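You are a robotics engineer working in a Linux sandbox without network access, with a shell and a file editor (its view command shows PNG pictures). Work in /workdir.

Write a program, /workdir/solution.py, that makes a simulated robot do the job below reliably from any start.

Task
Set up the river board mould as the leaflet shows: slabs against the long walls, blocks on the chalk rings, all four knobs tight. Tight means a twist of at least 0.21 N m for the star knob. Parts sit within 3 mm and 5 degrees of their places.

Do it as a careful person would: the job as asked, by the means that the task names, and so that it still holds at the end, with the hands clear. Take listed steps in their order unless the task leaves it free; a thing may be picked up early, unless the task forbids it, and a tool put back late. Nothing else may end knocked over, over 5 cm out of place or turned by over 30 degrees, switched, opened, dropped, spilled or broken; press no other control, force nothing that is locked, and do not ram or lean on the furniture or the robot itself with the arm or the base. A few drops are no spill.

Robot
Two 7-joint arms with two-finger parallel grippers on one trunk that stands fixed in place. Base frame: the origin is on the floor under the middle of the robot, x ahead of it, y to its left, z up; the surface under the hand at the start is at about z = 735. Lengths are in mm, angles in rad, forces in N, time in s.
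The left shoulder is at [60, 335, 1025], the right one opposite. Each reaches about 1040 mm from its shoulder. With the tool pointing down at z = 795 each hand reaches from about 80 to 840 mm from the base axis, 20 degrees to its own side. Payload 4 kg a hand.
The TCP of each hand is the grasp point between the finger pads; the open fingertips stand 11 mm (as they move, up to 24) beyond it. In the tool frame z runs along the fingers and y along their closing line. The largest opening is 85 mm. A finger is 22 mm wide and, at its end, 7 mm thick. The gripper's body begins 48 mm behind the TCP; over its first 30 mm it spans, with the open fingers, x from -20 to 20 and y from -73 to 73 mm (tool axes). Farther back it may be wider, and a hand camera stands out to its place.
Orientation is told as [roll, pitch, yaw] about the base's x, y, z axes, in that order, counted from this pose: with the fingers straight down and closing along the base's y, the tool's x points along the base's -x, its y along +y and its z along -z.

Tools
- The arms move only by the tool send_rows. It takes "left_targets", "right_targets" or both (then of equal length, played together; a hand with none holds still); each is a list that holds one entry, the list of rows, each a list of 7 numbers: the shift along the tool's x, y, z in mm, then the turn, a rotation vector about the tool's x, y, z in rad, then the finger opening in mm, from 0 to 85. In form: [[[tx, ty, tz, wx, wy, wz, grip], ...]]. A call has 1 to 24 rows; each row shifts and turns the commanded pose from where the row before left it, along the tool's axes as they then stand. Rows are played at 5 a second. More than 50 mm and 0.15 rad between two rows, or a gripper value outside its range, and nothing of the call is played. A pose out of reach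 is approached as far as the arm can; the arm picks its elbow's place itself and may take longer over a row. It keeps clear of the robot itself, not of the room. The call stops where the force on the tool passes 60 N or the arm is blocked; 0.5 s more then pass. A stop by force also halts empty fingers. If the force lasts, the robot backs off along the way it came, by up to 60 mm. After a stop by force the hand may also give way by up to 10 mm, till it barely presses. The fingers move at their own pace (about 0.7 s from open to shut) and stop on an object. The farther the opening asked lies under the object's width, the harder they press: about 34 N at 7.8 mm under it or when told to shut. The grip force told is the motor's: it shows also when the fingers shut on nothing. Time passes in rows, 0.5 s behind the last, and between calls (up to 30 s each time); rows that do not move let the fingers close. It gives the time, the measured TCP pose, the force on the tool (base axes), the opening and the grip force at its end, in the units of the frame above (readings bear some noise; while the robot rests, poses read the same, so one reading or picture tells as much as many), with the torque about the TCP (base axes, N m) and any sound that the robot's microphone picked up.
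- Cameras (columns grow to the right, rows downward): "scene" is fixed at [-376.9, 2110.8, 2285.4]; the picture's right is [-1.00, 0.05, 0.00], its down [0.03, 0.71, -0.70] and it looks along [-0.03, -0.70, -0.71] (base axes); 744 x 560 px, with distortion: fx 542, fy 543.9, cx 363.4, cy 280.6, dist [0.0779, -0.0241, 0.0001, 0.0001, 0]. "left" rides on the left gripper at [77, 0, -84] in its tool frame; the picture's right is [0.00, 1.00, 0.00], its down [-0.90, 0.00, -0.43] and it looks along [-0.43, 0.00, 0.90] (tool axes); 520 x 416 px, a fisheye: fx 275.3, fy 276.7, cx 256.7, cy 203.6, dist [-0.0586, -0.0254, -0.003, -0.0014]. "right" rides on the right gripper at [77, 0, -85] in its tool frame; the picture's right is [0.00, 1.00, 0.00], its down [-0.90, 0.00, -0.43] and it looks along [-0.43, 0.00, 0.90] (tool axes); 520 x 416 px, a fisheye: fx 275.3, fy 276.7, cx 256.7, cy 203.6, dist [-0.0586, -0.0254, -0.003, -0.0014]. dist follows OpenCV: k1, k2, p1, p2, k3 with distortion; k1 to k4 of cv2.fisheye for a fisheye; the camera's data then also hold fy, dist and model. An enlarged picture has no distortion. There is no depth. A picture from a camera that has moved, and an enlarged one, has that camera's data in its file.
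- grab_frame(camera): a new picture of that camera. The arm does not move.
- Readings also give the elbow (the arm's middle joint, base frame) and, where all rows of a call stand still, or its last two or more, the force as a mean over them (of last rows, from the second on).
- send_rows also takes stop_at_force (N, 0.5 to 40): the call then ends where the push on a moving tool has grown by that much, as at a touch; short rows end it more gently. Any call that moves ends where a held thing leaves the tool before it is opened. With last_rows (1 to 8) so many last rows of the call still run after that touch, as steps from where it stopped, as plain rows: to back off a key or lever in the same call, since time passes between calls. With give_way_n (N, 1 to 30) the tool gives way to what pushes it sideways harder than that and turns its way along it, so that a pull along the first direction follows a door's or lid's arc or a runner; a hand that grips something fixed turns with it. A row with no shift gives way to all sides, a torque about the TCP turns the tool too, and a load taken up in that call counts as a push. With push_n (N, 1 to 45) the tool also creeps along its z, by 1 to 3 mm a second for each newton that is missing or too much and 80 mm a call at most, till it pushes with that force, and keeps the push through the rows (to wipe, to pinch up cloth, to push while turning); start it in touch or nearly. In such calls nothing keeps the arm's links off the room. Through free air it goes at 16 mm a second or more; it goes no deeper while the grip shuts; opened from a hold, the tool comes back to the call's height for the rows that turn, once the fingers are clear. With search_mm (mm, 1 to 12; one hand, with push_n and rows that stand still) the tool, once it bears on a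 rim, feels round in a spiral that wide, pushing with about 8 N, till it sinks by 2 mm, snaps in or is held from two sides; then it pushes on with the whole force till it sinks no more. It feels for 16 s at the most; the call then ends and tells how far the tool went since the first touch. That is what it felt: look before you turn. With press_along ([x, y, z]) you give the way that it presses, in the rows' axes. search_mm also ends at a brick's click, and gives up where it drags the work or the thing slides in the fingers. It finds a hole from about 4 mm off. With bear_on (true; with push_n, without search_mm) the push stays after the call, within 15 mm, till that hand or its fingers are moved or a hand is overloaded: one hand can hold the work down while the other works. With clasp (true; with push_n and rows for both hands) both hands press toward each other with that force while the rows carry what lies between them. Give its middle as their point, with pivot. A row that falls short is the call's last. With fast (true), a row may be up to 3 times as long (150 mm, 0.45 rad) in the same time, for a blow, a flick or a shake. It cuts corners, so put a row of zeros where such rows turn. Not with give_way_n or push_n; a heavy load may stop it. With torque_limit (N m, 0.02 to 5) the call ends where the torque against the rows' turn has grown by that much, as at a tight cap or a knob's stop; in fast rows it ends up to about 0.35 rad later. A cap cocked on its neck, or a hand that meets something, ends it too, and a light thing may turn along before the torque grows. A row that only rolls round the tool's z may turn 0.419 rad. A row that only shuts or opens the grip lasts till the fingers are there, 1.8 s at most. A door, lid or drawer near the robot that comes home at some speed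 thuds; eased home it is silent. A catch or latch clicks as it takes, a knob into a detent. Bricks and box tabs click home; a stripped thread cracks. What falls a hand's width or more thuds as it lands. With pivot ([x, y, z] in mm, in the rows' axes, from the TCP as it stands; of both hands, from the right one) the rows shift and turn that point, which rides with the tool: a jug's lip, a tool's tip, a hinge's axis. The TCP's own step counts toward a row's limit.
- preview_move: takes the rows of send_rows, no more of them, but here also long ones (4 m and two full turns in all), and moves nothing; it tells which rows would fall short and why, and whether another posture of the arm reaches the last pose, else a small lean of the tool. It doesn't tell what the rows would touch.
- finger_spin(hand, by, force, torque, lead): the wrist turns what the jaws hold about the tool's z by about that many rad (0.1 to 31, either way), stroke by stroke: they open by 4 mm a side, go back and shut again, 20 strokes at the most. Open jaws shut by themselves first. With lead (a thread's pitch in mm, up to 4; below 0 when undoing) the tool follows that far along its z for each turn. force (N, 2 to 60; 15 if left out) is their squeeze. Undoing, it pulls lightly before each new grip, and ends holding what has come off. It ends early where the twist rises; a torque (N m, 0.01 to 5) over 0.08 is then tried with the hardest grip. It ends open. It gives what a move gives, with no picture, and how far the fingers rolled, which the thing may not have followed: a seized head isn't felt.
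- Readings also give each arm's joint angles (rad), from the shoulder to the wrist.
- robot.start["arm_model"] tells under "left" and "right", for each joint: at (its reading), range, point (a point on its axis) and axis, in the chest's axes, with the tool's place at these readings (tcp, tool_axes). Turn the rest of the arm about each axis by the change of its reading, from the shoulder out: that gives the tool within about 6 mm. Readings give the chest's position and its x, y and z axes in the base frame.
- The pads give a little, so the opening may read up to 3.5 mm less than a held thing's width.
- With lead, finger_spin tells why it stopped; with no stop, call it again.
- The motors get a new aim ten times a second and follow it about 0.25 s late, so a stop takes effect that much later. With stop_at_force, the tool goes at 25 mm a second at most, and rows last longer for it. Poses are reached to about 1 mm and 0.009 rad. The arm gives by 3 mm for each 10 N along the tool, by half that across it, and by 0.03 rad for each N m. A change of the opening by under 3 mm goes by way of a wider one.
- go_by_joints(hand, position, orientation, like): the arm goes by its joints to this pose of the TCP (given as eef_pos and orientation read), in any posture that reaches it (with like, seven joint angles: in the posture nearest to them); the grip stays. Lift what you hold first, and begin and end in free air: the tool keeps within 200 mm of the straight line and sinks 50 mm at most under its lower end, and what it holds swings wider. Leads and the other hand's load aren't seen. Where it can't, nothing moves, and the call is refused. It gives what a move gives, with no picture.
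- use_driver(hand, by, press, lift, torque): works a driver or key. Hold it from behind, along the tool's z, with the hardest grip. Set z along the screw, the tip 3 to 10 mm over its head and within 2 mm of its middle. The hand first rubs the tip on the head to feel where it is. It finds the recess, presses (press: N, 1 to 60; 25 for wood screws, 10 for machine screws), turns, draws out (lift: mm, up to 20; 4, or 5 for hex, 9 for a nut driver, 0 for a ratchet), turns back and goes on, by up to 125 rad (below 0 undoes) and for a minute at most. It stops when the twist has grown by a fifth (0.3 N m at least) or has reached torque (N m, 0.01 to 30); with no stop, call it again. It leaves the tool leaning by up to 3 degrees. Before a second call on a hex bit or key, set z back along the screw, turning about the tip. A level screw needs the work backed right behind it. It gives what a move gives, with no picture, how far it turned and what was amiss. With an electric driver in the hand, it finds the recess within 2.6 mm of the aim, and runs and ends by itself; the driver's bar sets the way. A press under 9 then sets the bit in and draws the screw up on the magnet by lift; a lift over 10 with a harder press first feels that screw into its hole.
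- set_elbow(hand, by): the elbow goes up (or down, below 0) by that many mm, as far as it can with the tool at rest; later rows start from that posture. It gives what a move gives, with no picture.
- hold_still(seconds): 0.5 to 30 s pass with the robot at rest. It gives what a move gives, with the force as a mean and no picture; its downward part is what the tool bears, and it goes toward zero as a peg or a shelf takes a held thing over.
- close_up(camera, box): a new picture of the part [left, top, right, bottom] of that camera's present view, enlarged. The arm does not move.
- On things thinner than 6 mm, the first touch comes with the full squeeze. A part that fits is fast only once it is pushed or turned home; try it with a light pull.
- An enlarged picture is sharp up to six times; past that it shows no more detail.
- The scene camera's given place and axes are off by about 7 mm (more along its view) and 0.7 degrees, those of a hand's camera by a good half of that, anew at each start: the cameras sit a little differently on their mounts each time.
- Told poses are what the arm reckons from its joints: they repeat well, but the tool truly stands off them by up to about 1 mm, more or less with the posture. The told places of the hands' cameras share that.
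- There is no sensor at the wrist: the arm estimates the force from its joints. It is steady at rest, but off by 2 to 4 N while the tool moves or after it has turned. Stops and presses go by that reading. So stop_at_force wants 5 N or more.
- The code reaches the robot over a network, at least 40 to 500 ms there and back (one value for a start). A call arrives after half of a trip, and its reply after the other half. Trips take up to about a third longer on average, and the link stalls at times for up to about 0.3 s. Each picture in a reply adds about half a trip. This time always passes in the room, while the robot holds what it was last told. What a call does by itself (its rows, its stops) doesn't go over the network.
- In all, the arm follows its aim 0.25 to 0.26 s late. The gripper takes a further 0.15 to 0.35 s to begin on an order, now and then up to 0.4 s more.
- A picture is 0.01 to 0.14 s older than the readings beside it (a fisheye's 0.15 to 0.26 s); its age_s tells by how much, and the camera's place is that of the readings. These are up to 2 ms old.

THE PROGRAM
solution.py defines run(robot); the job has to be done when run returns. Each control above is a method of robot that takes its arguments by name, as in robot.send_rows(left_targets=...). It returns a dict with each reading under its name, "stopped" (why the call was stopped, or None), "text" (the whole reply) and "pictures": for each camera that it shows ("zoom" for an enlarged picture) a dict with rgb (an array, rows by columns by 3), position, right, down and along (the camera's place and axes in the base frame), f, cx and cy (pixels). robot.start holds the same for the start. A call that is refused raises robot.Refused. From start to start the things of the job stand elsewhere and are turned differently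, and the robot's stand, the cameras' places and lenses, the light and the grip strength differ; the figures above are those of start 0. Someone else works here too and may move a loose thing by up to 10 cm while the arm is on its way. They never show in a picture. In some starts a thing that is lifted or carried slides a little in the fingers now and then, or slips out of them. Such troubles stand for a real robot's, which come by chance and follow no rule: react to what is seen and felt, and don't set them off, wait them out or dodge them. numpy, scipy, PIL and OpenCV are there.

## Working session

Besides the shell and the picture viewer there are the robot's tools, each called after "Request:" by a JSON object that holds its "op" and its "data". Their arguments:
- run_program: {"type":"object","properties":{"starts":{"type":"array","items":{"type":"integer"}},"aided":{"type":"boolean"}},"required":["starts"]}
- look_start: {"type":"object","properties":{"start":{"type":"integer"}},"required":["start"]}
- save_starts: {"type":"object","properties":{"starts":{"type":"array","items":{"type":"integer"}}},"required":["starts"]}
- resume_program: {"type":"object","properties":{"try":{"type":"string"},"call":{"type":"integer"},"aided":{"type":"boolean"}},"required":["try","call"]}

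Start 0 reads:
time: 0.0
left_eef_pos: [431.4, 159.1, 1061.9]
left_orientation: [0.0, 0.0, 0.002]
left_force: [0.0, 0.0, 0.0]
left_moment: [0.0, 0.0, 0.0]
left_finger_gap: 85.3
left_grasp_force: 0.0
left_joint angles: [-0.014, 0.297, -0.599, 1.511, 0.168, 1.386, 2.545]
left_elbow: [179.0, 337.9, 1428.0]
right_eef_pos: [411.8, -206.5, 1078.1]
right_orientation: [0.0, -0.002, -0.002]
right_force: [0.0, 0.0, 0.0]
right_moment: [0.0, 0.0, 0.0]
right_finger_gap: 85.3
right_grasp_force: 0.1
right_joint angles: [-0.562, 0.375, -1.264, 1.566, 0.36, 1.464, 2.421]
right_elbow: [180.0, -417.0, 1419.0]
chest position: [-0.2, -0.0, 1024.8]
chest axes: [[1.0, 0.0004, 0.0], [-0.0004, 1.0, 0.0], [0.0, 0.0, 1.0]]
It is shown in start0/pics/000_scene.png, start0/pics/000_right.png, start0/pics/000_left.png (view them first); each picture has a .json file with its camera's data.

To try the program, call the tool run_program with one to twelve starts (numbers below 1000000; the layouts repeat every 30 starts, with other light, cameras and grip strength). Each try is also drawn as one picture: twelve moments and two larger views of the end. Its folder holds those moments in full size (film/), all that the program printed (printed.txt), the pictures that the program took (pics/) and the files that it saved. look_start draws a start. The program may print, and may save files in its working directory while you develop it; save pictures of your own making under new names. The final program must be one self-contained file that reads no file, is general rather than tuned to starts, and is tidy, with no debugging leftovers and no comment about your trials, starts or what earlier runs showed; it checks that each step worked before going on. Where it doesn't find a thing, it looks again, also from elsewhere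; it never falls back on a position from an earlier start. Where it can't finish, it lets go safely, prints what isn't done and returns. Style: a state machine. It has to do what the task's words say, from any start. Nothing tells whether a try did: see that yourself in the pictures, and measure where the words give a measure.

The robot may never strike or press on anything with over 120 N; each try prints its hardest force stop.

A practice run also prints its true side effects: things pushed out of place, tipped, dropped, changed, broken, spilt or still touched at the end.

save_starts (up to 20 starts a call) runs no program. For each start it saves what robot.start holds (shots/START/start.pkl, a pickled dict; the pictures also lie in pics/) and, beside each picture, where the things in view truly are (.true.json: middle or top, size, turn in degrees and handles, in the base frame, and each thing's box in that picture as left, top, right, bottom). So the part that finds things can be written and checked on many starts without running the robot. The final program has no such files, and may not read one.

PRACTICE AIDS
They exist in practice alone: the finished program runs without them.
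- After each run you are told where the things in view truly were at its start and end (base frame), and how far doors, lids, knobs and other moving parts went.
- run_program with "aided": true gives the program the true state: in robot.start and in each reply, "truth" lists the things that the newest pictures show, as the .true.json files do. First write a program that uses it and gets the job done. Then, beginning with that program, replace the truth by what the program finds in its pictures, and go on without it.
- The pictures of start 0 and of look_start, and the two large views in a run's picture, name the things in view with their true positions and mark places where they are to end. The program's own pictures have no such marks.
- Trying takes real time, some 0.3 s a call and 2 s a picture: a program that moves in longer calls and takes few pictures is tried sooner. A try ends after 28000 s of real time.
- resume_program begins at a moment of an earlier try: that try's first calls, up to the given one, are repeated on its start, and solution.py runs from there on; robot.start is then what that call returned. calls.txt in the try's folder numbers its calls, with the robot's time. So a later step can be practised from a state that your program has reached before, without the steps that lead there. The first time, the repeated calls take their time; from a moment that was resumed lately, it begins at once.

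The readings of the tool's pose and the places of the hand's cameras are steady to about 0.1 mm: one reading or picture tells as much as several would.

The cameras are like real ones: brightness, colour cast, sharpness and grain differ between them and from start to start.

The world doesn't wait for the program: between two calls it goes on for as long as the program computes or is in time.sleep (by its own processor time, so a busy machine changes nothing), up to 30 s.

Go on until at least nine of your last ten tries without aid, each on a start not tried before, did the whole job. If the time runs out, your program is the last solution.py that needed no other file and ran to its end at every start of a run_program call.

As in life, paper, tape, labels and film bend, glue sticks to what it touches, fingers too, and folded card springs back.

```bash
cd /workdir; ls -laR . | head -50; cat start0/pics/*.json; nproc; free -g
```

```text
.:
total 16
drwxr-xr-x  4 agent agent 4096 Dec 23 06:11 .
drwxr-xr-x 22 root  root  4096 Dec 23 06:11 ..
drwxr-xr-x  2 agent agent 4096 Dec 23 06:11 pics
drwxr-xr-x  3 agent agent 4096 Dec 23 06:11 start0

./pics:
total 8
drwxr-xr-x 2 agent agent 4096 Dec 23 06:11 .
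drwxr-xr-x 4 agent agent 4096 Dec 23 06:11 ..

./start0:
total 12
drwxr-xr-x 3 agent agent 4096 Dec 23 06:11 .
drwxr-xr-x 4 agent agent 4096 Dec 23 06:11 ..
drwxr-xr-x 2 agent agent 4096 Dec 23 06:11 pics

./start0/pics:
total 1204
drwxr-xr-x 2 agent agent   4096 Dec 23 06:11 .
drwxr-xr-x 3 agent agent   4096 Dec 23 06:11 ..
-rw-r--r-- 1 agent agent    272 Jan  1  1970 000_left.json
-rw-r--r-- 1 agent agent 298629 Jan  1  1970 000_left.png
-rw-r--r-- 1 agent agent    272 Jan  1  1970 000_right.json
-rw-r--r-- 1 agent agent 297982 Jan  1  1970 000_right.png
-rw-r--r-- 1 agent agent    275 Jan  1  1970 000_scene.json
-rw-r--r-- 1 agent agent 613480 Jan  1  1970 000_scene.png
{"position": [354.8, 158.4, 1146.1], "right": [-0.0008, 1.0, -0.0006], "down": [0.9035, 0.001, 0.4285], "along": [0.4285, -0.0002, -0.9035], "f": 275.3, "cx": 256.7, "cy": 203.6, "fy": 276.7, "dist": [-0.0586, -0.0254, -0.003, -0.0014], "model": "fisheye", "age_s": 0.215}{"position": [334.7, -205.8, 1163.0], "right": [0.0013, 1.0, -0.0014], "down": [0.903, -0.0006, 0.4296], "along": [0.4296, -0.0018, -0.903], "f": 275.3, "cx": 256.7, "cy": 203.6, "fy": 276.7, "dist": [-0.0586, -0.0254, -0.003, -0.0014], "model": "fisheye", "age_s": 0.208}{"position": [-376.9, 2110.8, 2285.4], "right": [-0.9988, 0.0482, 0.0], "down": [0.0342, 0.7086, -0.7048], "along": [-0.034, -0.7039, -0.7095], "f": 542.0, "cx": 363.4, "cy": 280.6, "fy": 543.9, "dist": [0.0779, -0.0241, 0.0001, 0.0001, 0], "model": "radial", "age_s": 0.019}2
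               total        used        free      shared  buff/cache   available
Mem:               3           0           3           0           0           3
Swap:              0           0           0
```

View /workdir/start0/pics/000_scene.png

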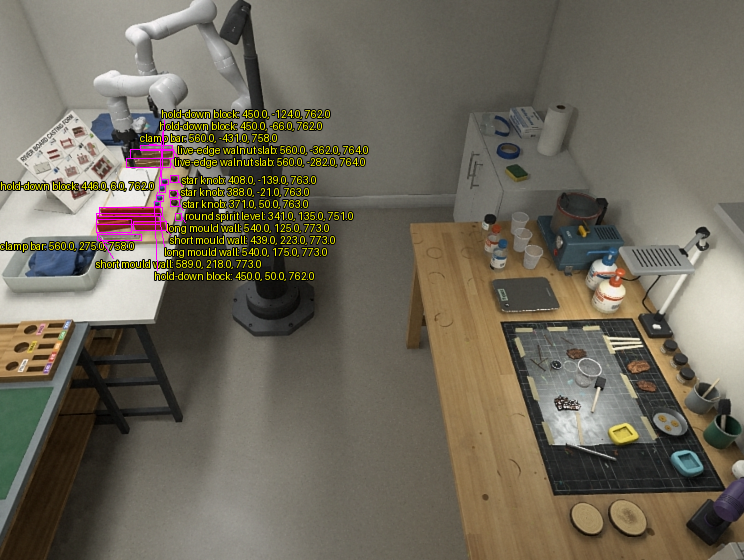

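View /workdir/start0/pics/000_right.png

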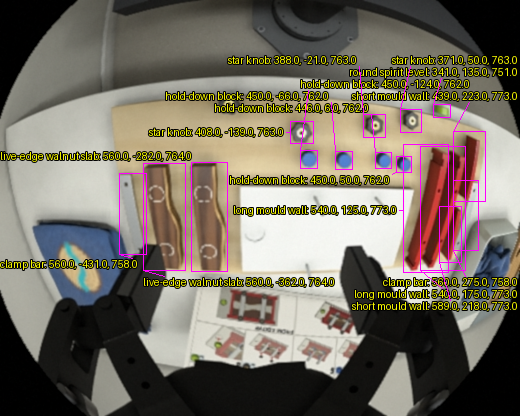

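View /workdir/start0/pics/000_left.png

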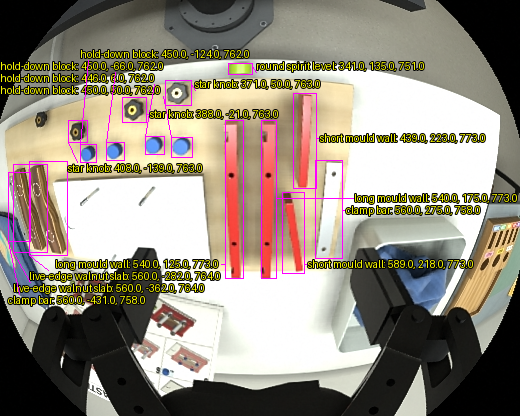

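Request:
{"op": "save_starts", "data": {"starts": [0,1,2,3,4,5,6,7,8,9,10,11,12,13,14,15,16,17,18,19]}}

```text
shots/0: start.pkl, pics/000_scene.true.json, pics/000_right.true.json, pics/000_left.true.json
shots/1: start.pkl, pics/000_scene.true.json, pics/000_right.true.json, pics/000_left.true.json
shots/2: start.pkl, pics/000_scene.true.json, pics/000_right.true.json, pics/000_left.true.json
shots/3: start.pkl, pics/000_scene.true.json, pics/000_right.true.json, pics/000_left.true.json
shots/4: start.pkl, pics/000_scene.true.json, pics/000_right.true.json, pics/000_left.true.json
shots/5: start.pkl, pics/000_scene.true.json, pics/000_right.true.json, pics/000_left.true.json
shots/6: start.pkl, pics/000_scene.true.json, pics/000_right.true.json, pics/000_left.true.json
shots/7: start.pkl, pics/000_scene.true.json, pics/000_right.true.json, pics/000_left.true.json
shots/8: start.pkl, pics/000_scene.true.json, pics/000_right.true.json, pics/000_left.true.json
shots/9: start.pkl, pics/000_scene.true.json, pics/000_right.true.json, pics/000_left.true.json
shots/10: start.pkl, pics/000_scene.true.json, pics/000_right.true.json, pics/000_left.true.json
shots/11: start.pkl, pics/000_scene.true.json, pics/000_right.true.json, pics/000_left.true.json
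shots/12: start.pkl, pics/000_scene.true.json, pics/000_right.true.json, pics/000_left.true.json
shots/13: start.pkl, pics/000_scene.true.json, pics/000_right.true.json, pics/000_left.true.json
shots/14: start.pkl, pics/000_scene.true.json, pics/000_right.true.json, pics/000_left.true.json
shots/15: start.pkl, pics/000_scene.true.json, pics/000_right.true.json, pics/000_left.true.json
shots/16: start.pkl, pics/000_scene.true.json, pics/000_right.true.json, pics/000_left.true.json
shots/17: start.pkl, pics/000_scene.true.json, pics/000_right.true.json, pics/000_left.true.json
shots/18: start.pkl, pics/000_scene.true.json, pics/000_right.true.json, pics/000_left.true.json
shots/19: start.pkl, pics/000_scene.true.json, pics/000_right.true.json, pics/000_left.true.json
```

Request:
{"op": "look_start", "data": {"start": 1}}

```text
time: 0.0
left_eef_pos: [517.4, 166.2, 1030.6]
left_orientation: [0.0, 0.0, 0.0]
left_force: [0.0, 0.0, 0.0]
left_moment: [0.0, 0.0, 0.0]
left_finger_gap: 85.2
left_grasp_force: 0.0
left_joint angles: [-0.031, 0.513, -0.627, 1.328, 0.297, 1.395, 2.555]
left_elbow: [262.9, 342.9, 1393.1]
right_eef_pos: [477.7, -259.0, 1045.6]
right_orientation: [0.002, 0.0, 0.0]
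right_force: [0.0, 0.0, 0.0]
right_moment: [0.0, 0.0, 0.0]
right_finger_gap: 85.2
right_grasp_force: 0.0
right_joint angles: [-0.597, 0.578, -1.285, 1.497, 0.553, 1.477, 2.447]
right_elbow: [240.0, -463.9, 1381.2]
chest position: [0.2, -0.1, 1024.9]
chest axes: [[1.0, 0.0004, 0.0], [-0.0004, 1.0, 0.0], [0.0, 0.0, 1.0]]
pictures: runs/002_start1/pics/000_scene.png, runs/002_start1/pics/000_right.png, runs/002_start1/pics/000_left.png
```

```bash
cd /workdir; ls -R shots/0; cat shots/0/pics/000_right.true.json; echo; cat shots/0/pics/000_left.true.json; echo; cat shots/0/pics/000_scene.true.json; python3 -c "
import pickle
d=pickle.load(open('shots/0/start.pkl','rb'))
for k,v in d.items():
    if k=='pictures':
        for c,p in v.items(): print(c,{a:(b if a!='rgb' else b.shape) for a,b in p.items()})
    else: print(k,v)
"; python3 -V; pip list 2>/dev/null
```

```text
shots/0:
pics
start.pkl

shots/0/pics:
000_left.json
000_left.png
000_left.true.json
000_right.json
000_right.png
000_right.true.json
000_scene.json
000_scene.png
000_scene.true.json
{"time_s": 0.0, "things": [{"name": "long mould wall", "centre": [540.0, 125.0, 773.0], "size": [250.0, 16.0, 40.0], "yaw": -180.0, "tilt": 0, "foot_top_z": [753.0, 793.0], "box": [403, 144, 448, 272]}, {"name": "short mould wall", "centre": [439.0, 223.0, 773.0], "size": [128.0, 12.0, 40.0], "yaw": 0.0, "tilt": 0, "foot_top_z": [753.0, 793.0], "box": [453, 131, 485, 201]}, {"name": "live-edge walnut slab", "centre": [560.0, -282.0, 764.0], "size": [200.0, 48.0, 22.0], "yaw": 0.0, "tilt": 0, "foot_top_z": [753.0, 775.0], "box": [191, 162, 227, 271]}, {"name": "clamp bar", "centre": [560.0, 275.0, 758.0], "size": [172.0, 24.0, 10.0], "yaw": 0.0, "tilt": 0, "foot_top_z": [753.0, 763.0], "box": [453, 180, 478, 250]}, {"name": "long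 mould wall", "centre": [540.0, 175.0, 773.0], "size": [250.0, 16.0, 40.0], "yaw": -180.0, "tilt": 0, "foot_top_z": [753.0, 793.0], "box": [420, 146, 465, 270]}, {"name": "short mould wall", "centre": [589.0, 218.0, 773.0], "size": [128.0, 12.0, 40.0], "yaw": 12.0, "tilt": 0, "foot_top_z": [753.0, 793.0], "box": [439, 206, 461, 262]}, {"name": "live-edge walnut slab", "centre": [560.0, -362.0, 764.0], "size": [200.0, 48.0, 22.0], "yaw": 0.0, "tilt": 0, "foot_top_z": [753.0, 775.0], "box": [143, 163, 185, 270]}, {"name": "clamp bar", "centre": [560.0, -431.0, 758.0], "size": [172.0, 24.0, 10.0], "yaw": 0.0, "tilt": 0, "foot_top_z": [753.0, 763.0], "box": [119, 173, 146, 254]}, {"name": "hold-down block", "centre": [450.0, 50.0, 762.0], "size": [24.0, 24.0, 18.0], "yaw": -90.0, "tilt": 0, "foot_top_z": [753.0, 770.0], "box": [396, 156, 411, 172]}, {"name": "hold-down block", "centre": [446.0, 6.0, 762.0], "size": [24.0, 24.0, 18.0], "yaw": 48.0, "tilt": 0, "foot_top_z": [753.0, 770.0], "box": [375, 152, 391, 168]}, {"name": "hold-down block", "centre": [450.0, -66.0, 762.0], "size": [24.0, 24.0, 18.0], "yaw": -90.0, "tilt": 0, "foot_top_z": [753.0, 770.0], "box": [335, 151, 352, 169]}, {"name": "hold-down block", "centre": [450.0, -124.0, 762.0], "size": [24.0, 24.0, 18.0], "yaw": -90.0, "tilt": 0, "foot_top_z": [753.0, 770.0], "box": [300, 150, 317, 168]}, {"name": "round spirit level", "centre": [341.0, 135.0, 751.0], "size": [32.0, 32.0, 15.0], "yaw": -90.0, "tilt": 90, "foot_top_z": [732.0, 770.0], "box": [433, 104, 450, 117]}, {"name": "star knob", "centre": [371.0, 50.0, 763.0], "size": [32.0, 28.0, 20.0], "yaw": 37.0, "tilt": 0, "foot_top_z": [753.0, 773.0], "box": [400, 109, 421, 132]}, {"name": "star knob", "centre": [388.0, -21.0, 763.0], "size": [32.0, 28.0, 20.0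], "yaw": -90.0, "tilt": 0, "foot_top_z": [753.0, 773.0], "box": [363, 114, 385, 137]}, {"name": "star knob", "centre": [408.0, -139.0, 763.0], "size": [32.0, 28.0, 20.0], "yaw": 176.0, "tilt": 0, "foot_top_z": [753.0, 773.0], "box": [290, 121, 313, 143]}]}
{"time_s": 0.0, "things": [{"name": "long mould wall", "centre": [540.0, 125.0, 773.0], "size": [250.0, 16.0, 40.0], "yaw": -180.0, "tilt": 0, "foot_top_z": [753.0, 793.0], "box": [225, 120, 243, 278]}, {"name": "short mould wall", "centre": [439.0, 223.0, 773.0], "size": [128.0, 12.0, 40.0], "yaw": 0.0, "tilt": 0, "foot_top_z": [753.0, 793.0], "box": [293, 93, 316, 188]}, {"name": "live-edge walnut slab", "centre": [560.0, -282.0, 764.0], "size": [200.0, 48.0, 22.0], "yaw": 0.0, "tilt": 0, "foot_top_z": [753.0, 775.0], "box": [29, 161, 67, 255]}, {"name": "clamp bar", "centre": [560.0, 275.0, 758.0], "size": [172.0, 24.0, 10.0], "yaw": 0.0, "tilt": 0, "foot_top_z": [753.0, 763.0], "box": [315, 160, 342, 258]}, {"name": "long mould wall", "centre": [540.0, 175.0, 773.0], "size": [250.0, 16.0, 40.0], "yaw": -180.0, "tilt": 0, "foot_top_z": [753.0, 793.0], "box": [261, 120, 276, 278]}, {"name": "short mould wall", "centre": [589.0, 218.0, 773.0], "size": [128.0, 12.0, 40.0], "yaw": 12.0, "tilt": 0, "foot_top_z": [753.0, 793.0], "box": [282, 192, 304, 273]}, {"name": "live-edge walnut slab", "centre": [560.0, -362.0, 764.0], "size": [200.0, 48.0, 22.0], "yaw": 0.0, "tilt": 0, "foot_top_z": [753.0, 775.0], "box": [13, 164, 47, 252]}, {"name": "clamp bar", "centre": [560.0, -431.0, 758.0], "size": [172.0, 24.0, 10.0], "yaw": 0.0, "tilt": 0, "foot_top_z": [753.0, 763.0], "box": [8, 172, 30, 241]}, {"name": "hold-down block", "centre": [450.0, 50.0, 762.0], "size": [24.0, 24.0, 18.0], "yaw": -90.0, "tilt": 0, "foot_top_z": [753.0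, 770.0], "box": [171, 137, 192, 157]}, {"name": "hold-down block", "centre": [446.0, 6.0, 762.0], "size": [24.0, 24.0, 18.0], "yaw": 48.0, "tilt": 0, "foot_top_z": [753.0, 770.0], "box": [145, 136, 164, 154]}, {"name": "hold-down block", "centre": [450.0, -66.0, 762.0], "size": [24.0, 24.0, 18.0], "yaw": -90.0, "tilt": 0, "foot_top_z": [753.0, 770.0], "box": [106, 142, 124, 160]}, {"name": "hold-down block", "centre": [450.0, -124.0, 762.0], "size": [24.0, 24.0, 18.0], "yaw": -90.0, "tilt": 0, "foot_top_z": [753.0, 770.0], "box": [80, 144, 96, 162]}, {"name": "round spirit level", "centre": [341.0, 135.0, 751.0], "size": [32.0, 32.0, 15.0], "yaw": -90.0, "tilt": 90, "foot_top_z": [732.0, 770.0], "box": [228, 63, 252, 74]}, {"name": "star knob", "centre": [371.0, 50.0, 763.0], "size": [32.0, 28.0, 20.0], "yaw": 37.0, "tilt": 0, "foot_top_z": [753.0, 773.0], "box": [165, 80, 191, 105]}, {"name": "star knob", "centre": [388.0, -21.0, 763.0], "size": [32.0, 28.0, 20.0], "yaw": -90.0, "tilt": 0, "foot_top_z": [753.0, 773.0], "box": [122, 97, 146, 122]}, {"name": "star knob", "centre": [408.0, -139.0, 763.0], "size": [32.0, 28.0, 20.0], "yaw": 176.0, "tilt": 0, "foot_top_z": [753.0, 773.0], "box": [68, 120, 87, 142]}]}
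{"time_s": 0.0, "things": [{"name": "long mould wall", "centre": [540.0, 125.0, 773.0], "size": [250.0, 16.0, 40.0], "yaw": -180.0, "tilt": 0, "foot_top_z": [753.0, 793.0], "box": [99, 207, 162, 216]}, {"name": "short mould wall", "centre": [439.0, 223.0, 773.0], "size": [128.0, 12.0, 40.0], "yaw": 0.0, "tilt": 0, "foot_top_z": [753.0, 793.0], "box": [133, 221, 166, 230]}, {"name": "live-edge walnut slab", "centre": [560.0, -282.0, 764.0], "size": [200.0, 48.0, 22.0], "yaw": 0.0, "tilt": 0, "foot_top_z": [753.0, 775.0], "box": [126, 158, 170, 167]}, {"name": "clamp bar", "centre": [560.0, 275.0, 758.0], "size": [172.0, 24.0, 10.0], "yaw": 0.0, "tilt": 0, "foot_top_z": [753.0, 763.0], "box": [97, 234, 141, 240]}, {"name": "long mould wall", "centre": [540.0, 175.0, 773.0], "size": [250.0, 16.0, 40.0], "yaw": -180.0, "tilt": 0, "foot_top_z": [753.0, 793.0], "box": [96, 213, 160, 224]}, {"name": "short mould wall", "centre": [589.0, 218.0, 773.0], "size": [128.0, 12.0, 40.0], "yaw": 12.0, "tilt": 0, "foot_top_z": [753.0, 793.0], "box": [96, 219, 131, 232]}, {"name": "live-edge walnut slab", "centre": [560.0, -362.0, 764.0], "size": [200.0, 48.0, 22.0], "yaw": 0.0, "tilt": 0, "foot_top_z": [753.0, 775.0], "box": [130, 149, 173, 158]}, {"name": "clamp bar", "centre": [560.0, -431.0, 758.0], "size": [172.0, 24.0, 10.0], "yaw": 0.0, "tilt": 0, "foot_top_z": [753.0, 763.0], "box": [140, 145, 172, 150]}, {"name": "hold-down block", "centre": [450.0, 50.0, 762.0], "size": [24.0, 24.0, 18.0], "yaw": -90.0, "tilt": 0, "foot_top_z": [753.0, 770.0], "box": [154, 201, 160, 206]}, {"name": "hold-down block", "centre": [446.0, 6.0, 762.0], "size": [24.0, 24.0, 18.0], "yaw": 48.0, "tilt": 0, "foot_top_z": [753.0, 770.0], "box": [156, 195, 163, 201]}, {"name": "hold-down block", "centre":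 [450.0, -66.0, 762.0], "size": [24.0, 24.0, 18.0], "yaw": -90.0, "tilt": 0, "foot_top_z": [753.0, 770.0], "box": [159, 185, 165, 192]}, {"name": "hold-down block", "centre": [450.0, -124.0, 762.0], "size": [24.0, 24.0, 18.0], "yaw": -90.0, "tilt": 0, "foot_top_z": [753.0, 770.0], "box": [161, 179, 168, 184]}, {"name": "round spirit level", "centre": [341.0, 135.0, 751.0], "size": [32.0, 32.0, 15.0], "yaw": -90.0, "tilt": 90, "foot_top_z": [732.0, 770.0], "box": [175, 213, 181, 220]}, {"name": "star knob", "centre": [371.0, 50.0, 763.0], "size": [32.0, 28.0, 20.0], "yaw": 37.0, "tilt": 0, "foot_top_z": [753.0, 773.0], "box": [170, 199, 179, 206]}, {"name": "star knob", "centre": [388.0, -21.0, 763.0], "size": [32.0, 28.0, 20.0], "yaw": -90.0, "tilt": 0, "foot_top_z": [753.0, 773.0], "box": [169, 190, 177, 197]}, {"name": "star knob", "centre": [408.0, -139.0, 763.0], "size": [32.0, 28.0, 20.0], "yaw": 176.0, "tilt": 0, "foot_top_z": [753.0, 773.0], "box": [170, 175, 178, 182]}]}stopped None
text time: 0.0
left_eef_pos: [431.4, 159.1, 1061.9]
left_orientation: [0.0, 0.0, 0.002]
left_force: [0.0, 0.0, 0.0]
left_moment: [0.0, 0.0, 0.0]
left_finger_gap: 85.3
left_grasp_force: 0.0
left_joint angles: [-0.014, 0.297, -0.599, 1.511, 0.168, 1.386, 2.545]
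left_elbow: [179.0, 337.9, 1428.0]
right_eef_pos: [411.8, -206.5, 1078.1]
right_orientation: [0.0, -0.002, -0.002]
right_force: [0.0, 0.0, 0.0]
right_moment: [0.0, 0.0, 0.0]
right_finger_gap: 85.3
right_grasp_force: 0.1
right_joint angles: [-0.562, 0.375, -1.264, 1.566, 0.36, 1.464, 2.421]
right_elbow: [180.0, -417.0, 1419.0]
chest position: [-0.2, -0.0, 1024.8]
chest axes: [[1.0, 0.0004, 0.0], [-0.0004, 1.0, 0.0], [0.0, 0.0, 1.0]]
time 0.0
left_eef_pos [431.4, 159.1, 1061.9]
left_orientation [0.0, 0.0, 0.002]
left_force [0.0, 0.0, 0.0]
left_moment [0.0, 0.0, 0.0]
left_finger_gap 85.3
left_grasp_force 0.0
left_joint angles [-0.014, 0.297, -0.599, 1.511, 0.168, 1.386, 2.545]
left_elbow [179.0, 337.9, 1428.0]
right_eef_pos [411.8, -206.5, 1078.1]
right_orientation [0.0, -0.002, -0.002]
right_force [0.0, 0.0, 0.0]
right_moment [0.0, 0.0, 0.0]
right_finger_gap 85.3
right_grasp_force 0.1
right_joint angles [-0.562, 0.375, -1.264, 1.566, 0.36, 1.464, 2.421]
right_elbow [180.0, -417.0, 1419.0]
chest position [-0.2, -0.0, 1024.8]
chest axes [[1.0, 0.0004, 0.0], [-0.0004, 1.0, 0.0], [0.0, 0.0, 1.0]]
scene {'position': array([-376.9, 2110.8, 2285.4]), 'right': array([-0.9988,  0.0482,  0.    ]), 'down': array([ 0.0342,  0.7086, -0.7048]), 'along': array([-0.034 , -0.7039, -0.7095]), 'f': 542.0, 'cx': 363.4, 'cy': 280.6, 'fy': 543.9, 'dist': array([ 0.0779, -0.0241,  0.0001,  0.0001,  0.    ]), 'model': 'radial', 'age_s': 0.019, 'rgb': (560, 744, 3)}
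right {'position': array([ 334.7, -205.8, 1163. ]), 'right': array([ 0.0013,  1.    , -0.0014]), 'down': array([ 9.030e-01, -6.000e-04,  4.296e-01]), 'along': array([ 0.4296, -0.0018, -0.903 ]), 'f': 275.3, 'cx': 256.7, 'cy': 203.6, 'fy': 276.7, 'dist': array([-0.0586, -0.0254, -0.003 , -0.0014]), 'model': 'fisheye', 'age_s': 0.208, 'rgb': (416, 520, 3)}
left {'position': array([ 354.8,  158.4, 1146.1]), 'right': array([-8.e-04,  1.e+00, -6.e-04]), 'down': array([0.9035, 0.001 , 0.4285]), 'along': array([ 4.285e-01, -2.000e-04, -9.035e-01]), 'f': 275.3, 'cx': 256.7, 'cy': 203.6, 'fy': 276.7, 'dist': array([-0.0586, -0.0254, -0.003 , -0.0014]), 'model': 'fisheye', 'age_s': 0.215, 'rgb': (416, 520, 3)}
arm_model {'left': {'at': [-0.01309, 0.29636, -0.5983, 1.51163, 0.1679, 1.38544, 2.54486], 'range': [[-3.05433, 3.05433], [-2.19911, 2.19911], [-3.05433, 3.05433], [0.03491, 2.53073], [-3.05433, 3.05433], [-2.04204, 2.04204], [-3.05433, 3.05433]], 'point': [[60.0, 330.0, -128.4], [59.9, 335.4, 0.0], [121.3, 342.6, 201.2], [179.4, 338.1, 403.5], [345.6, 217.8, 366.1], [431.6, 159.2, 346.5], [431.5, 159.0, 179.1]], 'axis': [[0.0, 0.0, -1.0], [-0.0132, 0.9999, 0.0], [0.2921, 0.0038, 0.9564], [0.5278, 0.8333, -0.1645], [0.8135, -0.5516, -0.1844], [0.5612, 0.8277, -0.0003], [-0.0002, -0.0002, -1.0]], 'slides': [False, False, False, False, False, False, False], 'tcp': [431.5, 159.0, 37.0], 'tool_axes': [[-1.0, -0.0009, 0.0002], [-0.0009, 1.0, -0.0002], [-0.0002, -0.0002, -1.0]]}, 'right': {'at': [-0.56217, 0.37437, -1.26362, 1.56573, 0.35971, 1.46416, 2.42025], 'range': [[-3.05433, 3.05433], [-2.19911, 2.19911], [-3.05433, 3.05433], [0.03491, 2.53073], [-3.05433, 3.05433], [-2.04204, 2.04204], [-3.05433, 3.05433]], 'point': [[60.0, -330.0, -128.4], [57.1, -334.5, 0.0], [118.8, -381.0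, 195.8], [180.2, -417.3, 393.8], [332.3, -276.1, 374.0], [411.4, -206.5, 362.8], [411.5, -206.5, 195.3]], 'axis': [[0.0, 0.0, 1.0], [0.5331, 0.8461, 0.0], [-0.3094, 0.195, -0.9307], [-0.5894, 0.7288, 0.3486], [-0.7478, -0.6554, 0.1059], [-0.6592, 0.7519, -0.0015], [-0.0013, 0.0008, 1.0]], 'slides': [False, False, False, False, False, False, False], 'tcp': [411.7, -206.6, 53.3], 'tool_axes': [[-1.0, 0.0015, -0.0013], [0.0015, 1.0, -0.0008], [0.0013, -0.0008, -1.0]]}}
Python 3.13.15
```

View /workdir/runs/002_start1/pics/000_right.png

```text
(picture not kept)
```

```bash
cd /workdir; cat > lay.py <<'E'
import json,pickle,sys,numpy as np
from PIL import Image
for s in range(int(sys.argv[1]),int(sys.argv[2])):
    th={}
    for c in ('scene','left','right'):
        for t in json.load(open(f'shots/{s}/pics/000_{c}.true.json'))['things']:
            th[(t['name'],tuple(t['centre']))]=t
    d=pickle.load(open(f'shots/{s}/start.pkl','rb'))
    print('==',s,d['left_eef_pos'],d['right_eef_pos'],d['chest position'])
    for k in sorted(th):
        t=th[k]; print('  ',t['name'],t['centre'],t['size'],t['yaw'],t['tilt'],t['foot_top_z'], {a:b for a,b in t.items() if a not in('name','centre','size','yaw','tilt','foot_top_z','box')} or '')
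E
python3 lay.py 0 6
python3 -c "
import pickle,numpy as np
from PIL import Image
for g in range(0,20,4):
    rows=[]
    for s in range(g,g+4):
        d=pickle.load(open(f'shots/{s}/start.pkl','rb'))
        rows.append(np.hstack([d['pictures']['right']['rgb'][:330],d['pictures']['left']['rgb'][:330]]))
    Image.fromarray(np.vstack(rows)).resize((1560,1980)).save(f'pics/g{g}.png')
"; python3 -c "
import scipy,cv2,numpy;print(scipy.__version__,cv2.__version__,numpy.__version__)"; python3 -c "import mujoco"; python3 -c "import matplotlib"; python3 -c "import torch"; python3 -c "import sklearn"; which gcc g++ cc
```

```text
== 0 [431.4, 159.1, 1061.9] [411.8, -206.5, 1078.1] [-0.2, -0.0, 1024.8]
   clamp bar [560.0, -431.0, 758.0] [172.0, 24.0, 10.0] 0.0 0 [753.0, 763.0] 
   clamp bar [560.0, 275.0, 758.0] [172.0, 24.0, 10.0] 0.0 0 [753.0, 763.0] 
   hold-down block [446.0, 6.0, 762.0] [24.0, 24.0, 18.0] 48.0 0 [753.0, 770.0] 
   hold-down block [450.0, -124.0, 762.0] [24.0, 24.0, 18.0] -90.0 0 [753.0, 770.0] 
   hold-down block [450.0, -66.0, 762.0] [24.0, 24.0, 18.0] -90.0 0 [753.0, 770.0] 
   hold-down block [450.0, 50.0, 762.0] [24.0, 24.0, 18.0] -90.0 0 [753.0, 770.0] 
   live-edge walnut slab [560.0, -362.0, 764.0] [200.0, 48.0, 22.0] 0.0 0 [753.0, 775.0] 
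   live-edge walnut slab [560.0, -282.0, 764.0] [200.0, 48.0, 22.0] 0.0 0 [753.0, 775.0] 
   long mould wall [540.0, 125.0, 773.0] [250.0, 16.0, 40.0] -180.0 0 [753.0, 793.0] 
   long mould wall [540.0, 175.0, 773.0] [250.0, 16.0, 40.0] -180.0 0 [753.0, 793.0] 
   round spirit level [341.0, 135.0, 751.0] [32.0, 32.0, 15.0] -90.0 90 [732.0, 770.0] 
   short mould wall [439.0, 223.0, 773.0] [128.0, 12.0, 40.0] 0.0 0 [753.0, 793.0] 
   short mould wall [589.0, 218.0, 773.0] [128.0, 12.0, 40.0] 12.0 0 [753.0, 793.0] 
   star knob [371.0, 50.0, 763.0] [32.0, 28.0, 20.0] 37.0 0 [753.0, 773.0] 
   star knob [388.0, -21.0, 763.0] [32.0, 28.0, 20.0] -90.0 0 [753.0, 773.0] 
   star knob [408.0, -139.0, 763.0] [32.0, 28.0, 20.0] 176.0 0 [753.0, 773.0] 
== 1 [517.4, 166.2, 1030.6] [477.7, -259.0, 1045.6] [0.2, -0.1, 1024.9]
   clamp bar [510.0, -381.0, 758.0] [172.0, 24.0, 10.0] 0.0 0 [753.0, 763.0] 
   clamp bar [552.0, 331.0, 758.0] [172.0, 24.0, 10.0] 161.0 0 [753.0, 763.0] 
   hold-down block [374.0, -15.0, 762.0] [24.0, 24.0, 18.0] -1.0 0 [753.0, 770.0] 
   hold-down block [400.0, -74.0, 762.0] [24.0, 24.0, 18.0] -90.0 0 [753.0, 770.0] 
   hold-down block [400.0, 42.0, 762.0] [24.0, 24.0, 18.0] -90.0 0 [753.0, 770.0] 
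   hold-down block [402.0, 116.0, 762.0] [24.0, 24.0, 18.0] -39.0 0 [753.0, 770.0] 
   live-edge walnut slab [510.0, -312.0, 764.0] [200.0, 48.0, 22.0] 0.0 0 [753.0, 775.0] 
   live-edge walnut slab [510.0, -232.0, 764.0] [200.0, 48.0, 22.0] 0.0 0 [753.0, 775.0] 
   long mould wall [490.0, 175.0, 773.0] [250.0, 16.0, 40.0] -180.0 0 [753.0, 793.0] 
   long mould wall [490.0, 225.0, 773.0] [250.0, 16.0, 40.0] -180.0 0 [753.0, 793.0] 
   round spirit level [348.0, -173.0, 760.0] [32.0, 32.0, 15.0] 32.0 0 [753.0, 768.0] 
   short mould wall [360.0, 334.0, 773.0] [128.0, 12.0, 40.0] -96.0 0 [753.0, 793.0] 
   short mould wall [551.0, 273.0, 773.0] [128.0, 12.0, 40.0] 0.0 0 [753.0, 793.0] 
   star knob [289.0, 1.0, 749.0] [32.0, 28.0, 20.0] 110.0 90 [728.0, 770.0] 
   star knob [313.0, -45.0, 763.0] [32.0, 28.0, 20.0] 76.0 0 [753.0, 773.0] 
   star knob [317.0, 134.0, 763.0] [32.0, 28.0, 20.0] 66.0 0 [753.0, 773.0] 
== 2 [485.8, 243.8, 1010.4] [510.7, -185.7, 1001.0] [0.0, 0.1, 1024.8]
   clamp bar [527.0, -428.0, 753.0] [172.0, 24.0, 10.0] -49.0 10 [735.0, 771.0] 
   clamp bar [610.0, 325.0, 758.0] [172.0, 24.0, 10.0] 0.0 0 [753.0, 763.0] 
   hold-down block [467.0, 137.0, 762.0] [24.0, 24.0, 18.0] 82.0 0 [753.0, 770.0] 
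   hold-down block [480.0, 71.0, 762.0] [24.0, 24.0, 18.0] -6.0 0 [753.0, 770.0] 
   hold-down block [500.0, -16.0, 762.0] [24.0, 24.0, 18.0] -90.0 0 [753.0, 770.0] 
   hold-down block [506.0, -62.0, 762.0] [24.0, 24.0, 18.0] -69.0 0 [753.0, 770.0] 
   live-edge walnut slab [610.0, -312.0, 764.0] [200.0, 48.0, 22.0] 0.0 0 [753.0, 775.0] 
   live-edge walnut slab [610.0, -232.0, 764.0] [200.0, 48.0, 22.0] 0.0 0 [753.0, 775.0] 
   long mould wall [548.0, 188.0, 773.0] [250.0, 16.0, 40.0] 1.0 0 [753.0, 793.0] 
   long mould wall [590.0, 225.0, 773.0] [250.0, 16.0, 40.0] 180.0 0 [753.0, 793.0] 
   round spirit level [436.0, -213.0, 760.0] [32.0, 32.0, 15.0] 143.0 0 [753.0, 768.0] 
   short mould wall [481.0, 311.0, 773.0] [128.0, 12.0, 40.0] 101.0 0 [753.0, 793.0] 
   short mould wall [651.0, 273.0, 773.0] [128.0, 12.0, 40.0] 0.0 0 [753.0, 793.0] 
   star knob [384.0, 150.0, 749.0] [32.0, 28.0, 20.0] -91.0 90 [728.0, 770.0] 
   star knob [415.0, 16.0, 763.0] [32.0, 28.0, 20.0] -9.0 0 [753.0, 773.0] 
   star knob [438.0, -37.0, 763.0] [32.0, 28.0, 20.0] -90.0 0 [753.0, 773.0] 
== 3 [427.1, 170.6, 1058.6] [493.0, -228.8, 1004.6] [-0.1, 0.1, 1024.9]
   clamp bar [510.0, -381.0, 758.0] [172.0, 24.0, 10.0] 0.0 0 [753.0, 763.0] 
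   clamp bar [510.0, 325.0, 758.0] [172.0, 24.0, 10.0] 0.0 0 [753.0, 763.0] 
   hold-down block [400.0, -74.0, 762.0] [24.0, 24.0, 18.0] -90.0 0 [753.0, 770.0] 
   hold-down block [400.0, -16.0, 762.0] [24.0, 24.0, 18.0] -90.0 0 [753.0, 770.0] 
   hold-down block [400.0, 42.0, 762.0] [24.0, 24.0, 18.0] -90.0 0 [753.0, 770.0] 
   hold-down block [400.0, 100.0, 762.0] [24.0, 24.0, 18.0] -90.0 0 [753.0, 770.0] 
   live-edge walnut slab [510.0, -312.0, 764.0] [200.0, 48.0, 22.0] 0.0 0 [753.0, 775.0] 
   live-edge walnut slab [510.0, -232.0, 764.0] [200.0, 48.0, 22.0] 0.0 0 [753.0, 775.0] 
   long mould wall [490.0, 175.0, 773.0] [250.0, 16.0, 40.0] -180.0 0 [753.0, 793.0] 
   long mould wall [490.0, 225.0, 773.0] [250.0, 16.0, 40.0] -180.0 0 [753.0, 793.0] 
   round spirit level [373.0, -205.0, 760.0] [32.0, 32.0, 15.0] 32.0 0 [753.0, 768.0] 
   short mould wall [389.0, 273.0, 773.0] [128.0, 12.0, 40.0] 0.0 0 [753.0, 793.0] 
   short mould wall [650.0, 285.0, 770.0] [128.0, 12.0, 40.0] -179.0 14 [735.0, 805.0] 
   star knob [325.0, 117.0, 763.0] [32.0, 28.0, 20.0] 179.0 0 [753.0, 773.0] 
   star knob [338.0, -37.0, 763.0] [32.0, 28.0, 20.0] -90.0 0 [753.0, 773.0] 
   star knob [338.0, 29.0, 763.0] [32.0, 28.0, 20.0] -90.0 0 [753.0, 773.0] 
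== 4 [481.2, 402.5, 1058.6] [375.4, -24.4, 1018.1] [-0.0, 0.1, 1024.8]
   clamp bar [504.0, 508.0, 750.0] [172.0, 24.0, 10.0] 57.0 8 [735.0, 766.0] 
   clamp bar [560.0, -281.0, 758.0] [172.0, 24.0, 10.0] 0.0 0 [753.0, 763.0] 
   hold-down block [434.0, 70.0, 762.0] [24.0, 24.0, 18.0] -137.0 0 [753.0, 770.0] 
   hold-down block [450.0, 26.0, 762.0] [24.0, 24.0, 18.0] -90.0 0 [753.0, 770.0] 
   hold-down block [450.0, 142.0, 762.0] [24.0, 24.0, 18.0] -90.0 0 [753.0, 770.0] 
   hold-down block [465.0, 213.0, 762.0] [24.0, 24.0, 18.0] -144.0 0 [753.0, 770.0] 
   live-edge walnut slab [560.0, -212.0, 764.0] [200.0, 48.0, 22.0] 0.0 0 [753.0, 775.0] 
   live-edge walnut slab [560.0, -132.0, 764.0] [200.0, 48.0, 22.0] 0.0 0 [753.0, 775.0] 
   long mould wall [506.0, 315.0, 773.0] [250.0, 16.0, 40.0] -175.0 0 [753.0, 793.0] 
   long mould wall [540.0, 275.0, 773.0] [250.0, 16.0, 40.0] -180.0 0 [753.0, 793.0] 
   round spirit level [377.0, -54.0, 760.0] [32.0, 32.0, 15.0] 108.0 0 [753.0, 768.0] 
   short mould wall [439.0, 373.0, 773.0] [128.0, 12.0, 40.0] 0.0 0 [753.0, 793.0] 
   short mould wall [584.0, 382.0, 773.0] [128.0, 12.0, 40.0] -6.0 0 [753.0, 793.0] 
   star knob [371.0, 252.0, 763.0] [32.0, 28.0, 20.0] -176.0 0 [753.0, 773.0] 
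   star knob [378.0, 81.0, 763.0] [32.0, 28.0, 20.0] 48.0 0 [753.0, 773.0] 
   star knob [378.0, 146.0, 763.0] [32.0, 28.0, 20.0] 120.0 0 [753.0, 773.0] 
== 5 [439.7, 136.0, 1069.0] [486.7, -241.5, 1034.2] [-0.0, -0.0, 1024.9]
   clamp bar [510.0, -381.0, 758.0] [172.0, 24.0, 10.0] 0.0 0 [753.0, 763.0] 
   clamp bar [510.0, 325.0, 758.0] [172.0, 24.0, 10.0] 0.0 0 [753.0, 763.0] 
   hold-down block [386.0, -152.0, 762.0] [24.0, 24.0, 18.0] 127.0 0 [753.0, 770.0] 
   hold-down block [386.0, 25.0, 762.0] [24.0, 24.0, 18.0] -11.0 0 [753.0, 770.0] 
   hold-down block [396.0, -87.0, 762.0] [24.0, 24.0, 18.0] 69.0 0 [753.0, 770.0] 
   hold-down block [411.0, 130.0, 762.0] [24.0, 24.0, 18.0] -32.0 0 [753.0, 770.0] 
   live-edge walnut slab [510.0, -312.0, 764.0] [200.0, 48.0, 22.0] 0.0 0 [753.0, 775.0] 
   live-edge walnut slab [510.0, -232.0, 764.0] [200.0, 48.0, 22.0] 0.0 0 [753.0, 775.0] 
   long mould wall [490.0, 175.0, 773.0] [250.0, 16.0, 40.0] -180.0 0 [753.0, 793.0] 
   long mould wall [490.0, 225.0, 773.0] [250.0, 16.0, 40.0] -180.0 0 [753.0, 793.0] 
   round spirit level [355.0, -276.0, 760.0] [32.0, 32.0, 15.0] 63.0 0 [753.0, 768.0] 
   short mould wall [389.0, 273.0, 773.0] [128.0, 12.0, 40.0] 0.0 0 [753.0, 793.0] 
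   short mould wall [551.0, 273.0, 773.0] [128.0, 12.0, 40.0] 0.0 0 [753.0, 793.0] 
   star knob [307.0, -36.0, 763.0] [32.0, 28.0, 20.0] 102.0 0 [753.0, 773.0] 
   star knob [315.0, 139.0, 763.0] [32.0, 28.0, 20.0] 76.0 0 [753.0, 773.0] 
   star knob [338.0, 29.0, 763.0] [32.0, 28.0, 20.0] -90.0 0 [753.0, 773.0] 
1.16.1 4.12.0 2.3.5Traceback (most recent call last):
  File "<string>", line 1, in <module>
    import matplotlib
ModuleNotFoundError: No module named 'matplotlib'
Traceback (most recent call last):
  File "<string>", line 1, in <module>
    import torch
ModuleNotFoundError: No module named 'torch'
Traceback (most recent call last):
  File "<string>", line 1, in <module>
    import sklearn
ModuleNotFoundError: No module named 'sklearn'
which: no gcc in (/usr/local/sbin:/usr/local/bin:/usr/sbin:/usr/bin:/sbin:/bin)
which: no g++ in (/usr/local/sbin:/usr/local/bin:/usr/sbin:/usr/bin:/sbin:/bin)
which: no cc in (/usr/local/sbin:/usr/local/bin:/usr/sbin:/usr/bin:/sbin:/bin)
```

View /workdir/pics/g0.png

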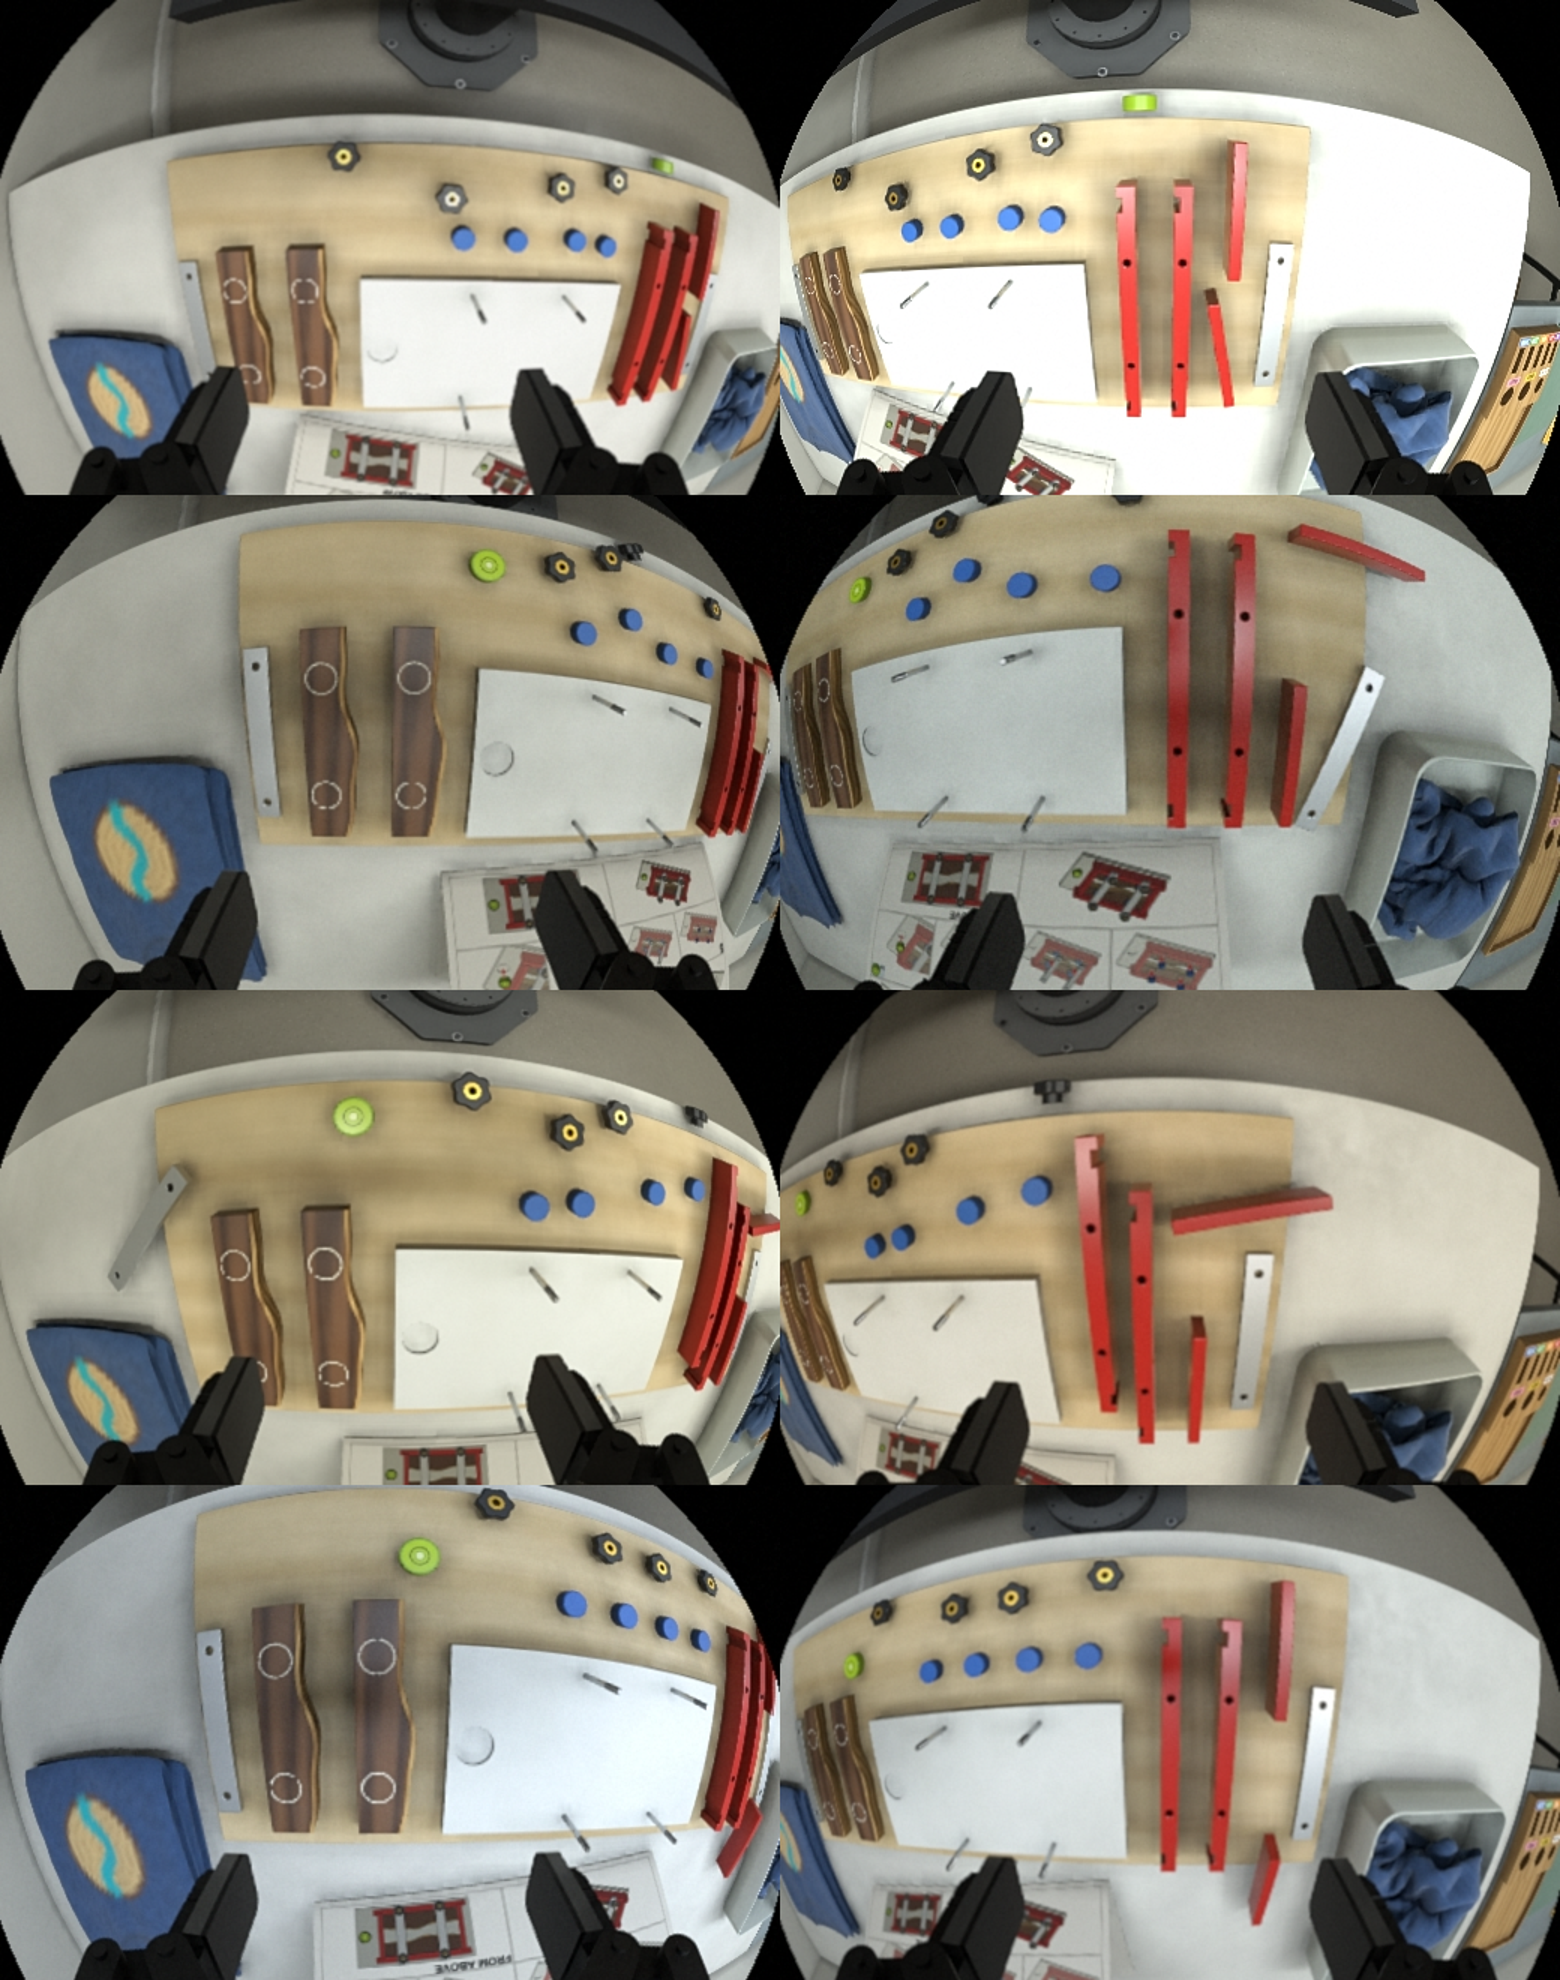

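Request:
{"op": "save_starts", "data": {"starts": [20,21,22,23,24,25,26,27,28,29,30,31,32,33,34,35,36,37,38,39]}}

```text
shots/20: start.pkl, pics/000_scene.true.json, pics/000_right.true.json, pics/000_left.true.json
shots/21: start.pkl, pics/000_scene.true.json, pics/000_right.true.json, pics/000_left.true.json
shots/22: start.pkl, pics/000_scene.true.json, pics/000_right.true.json, pics/000_left.true.json
shots/23: start.pkl, pics/000_scene.true.json, pics/000_right.true.json, pics/000_left.true.json
shots/24: start.pkl, pics/000_scene.true.json, pics/000_right.true.json, pics/000_left.true.json
shots/25: start.pkl, pics/000_scene.true.json, pics/000_right.true.json, pics/000_left.true.json
shots/26: start.pkl, pics/000_scene.true.json, pics/000_right.true.json, pics/000_left.true.json
shots/27: start.pkl, pics/000_scene.true.json, pics/000_right.true.json, pics/000_left.true.json
shots/28: start.pkl, pics/000_scene.true.json, pics/000_right.true.json, pics/000_left.true.json
shots/29: start.pkl, pics/000_scene.true.json, pics/000_right.true.json, pics/000_left.true.json
shots/30: start.pkl, pics/000_scene.true.json, pics/000_right.true.json, pics/000_left.true.json
shots/31: start.pkl, pics/000_scene.true.json, pics/000_right.true.json, pics/000_left.true.json
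shots/32: start.pkl, pics/000_scene.true.json, pics/000_right.true.json, pics/000_left.true.json
shots/33: start.pkl, pics/000_scene.true.json, pics/000_right.true.json, pics/000_left.true.json
shots/34: start.pkl, pics/000_scene.true.json, pics/000_right.true.json, pics/000_left.true.json
shots/35: start.pkl, pics/000_scene.true.json, pics/000_right.true.json, pics/000_left.true.json
shots/36: start.pkl, pics/000_scene.true.json, pics/000_right.true.json, pics/000_left.true.json
shots/37: start.pkl, pics/000_scene.true.json, pics/000_right.true.json, pics/000_left.true.json
shots/38: start.pkl, pics/000_scene.true.json, pics/000_right.true.json, pics/000_left.true.json
shots/39: start.pkl, pics/000_scene.true.json, pics/000_right.true.json, pics/000_left.true.json
```

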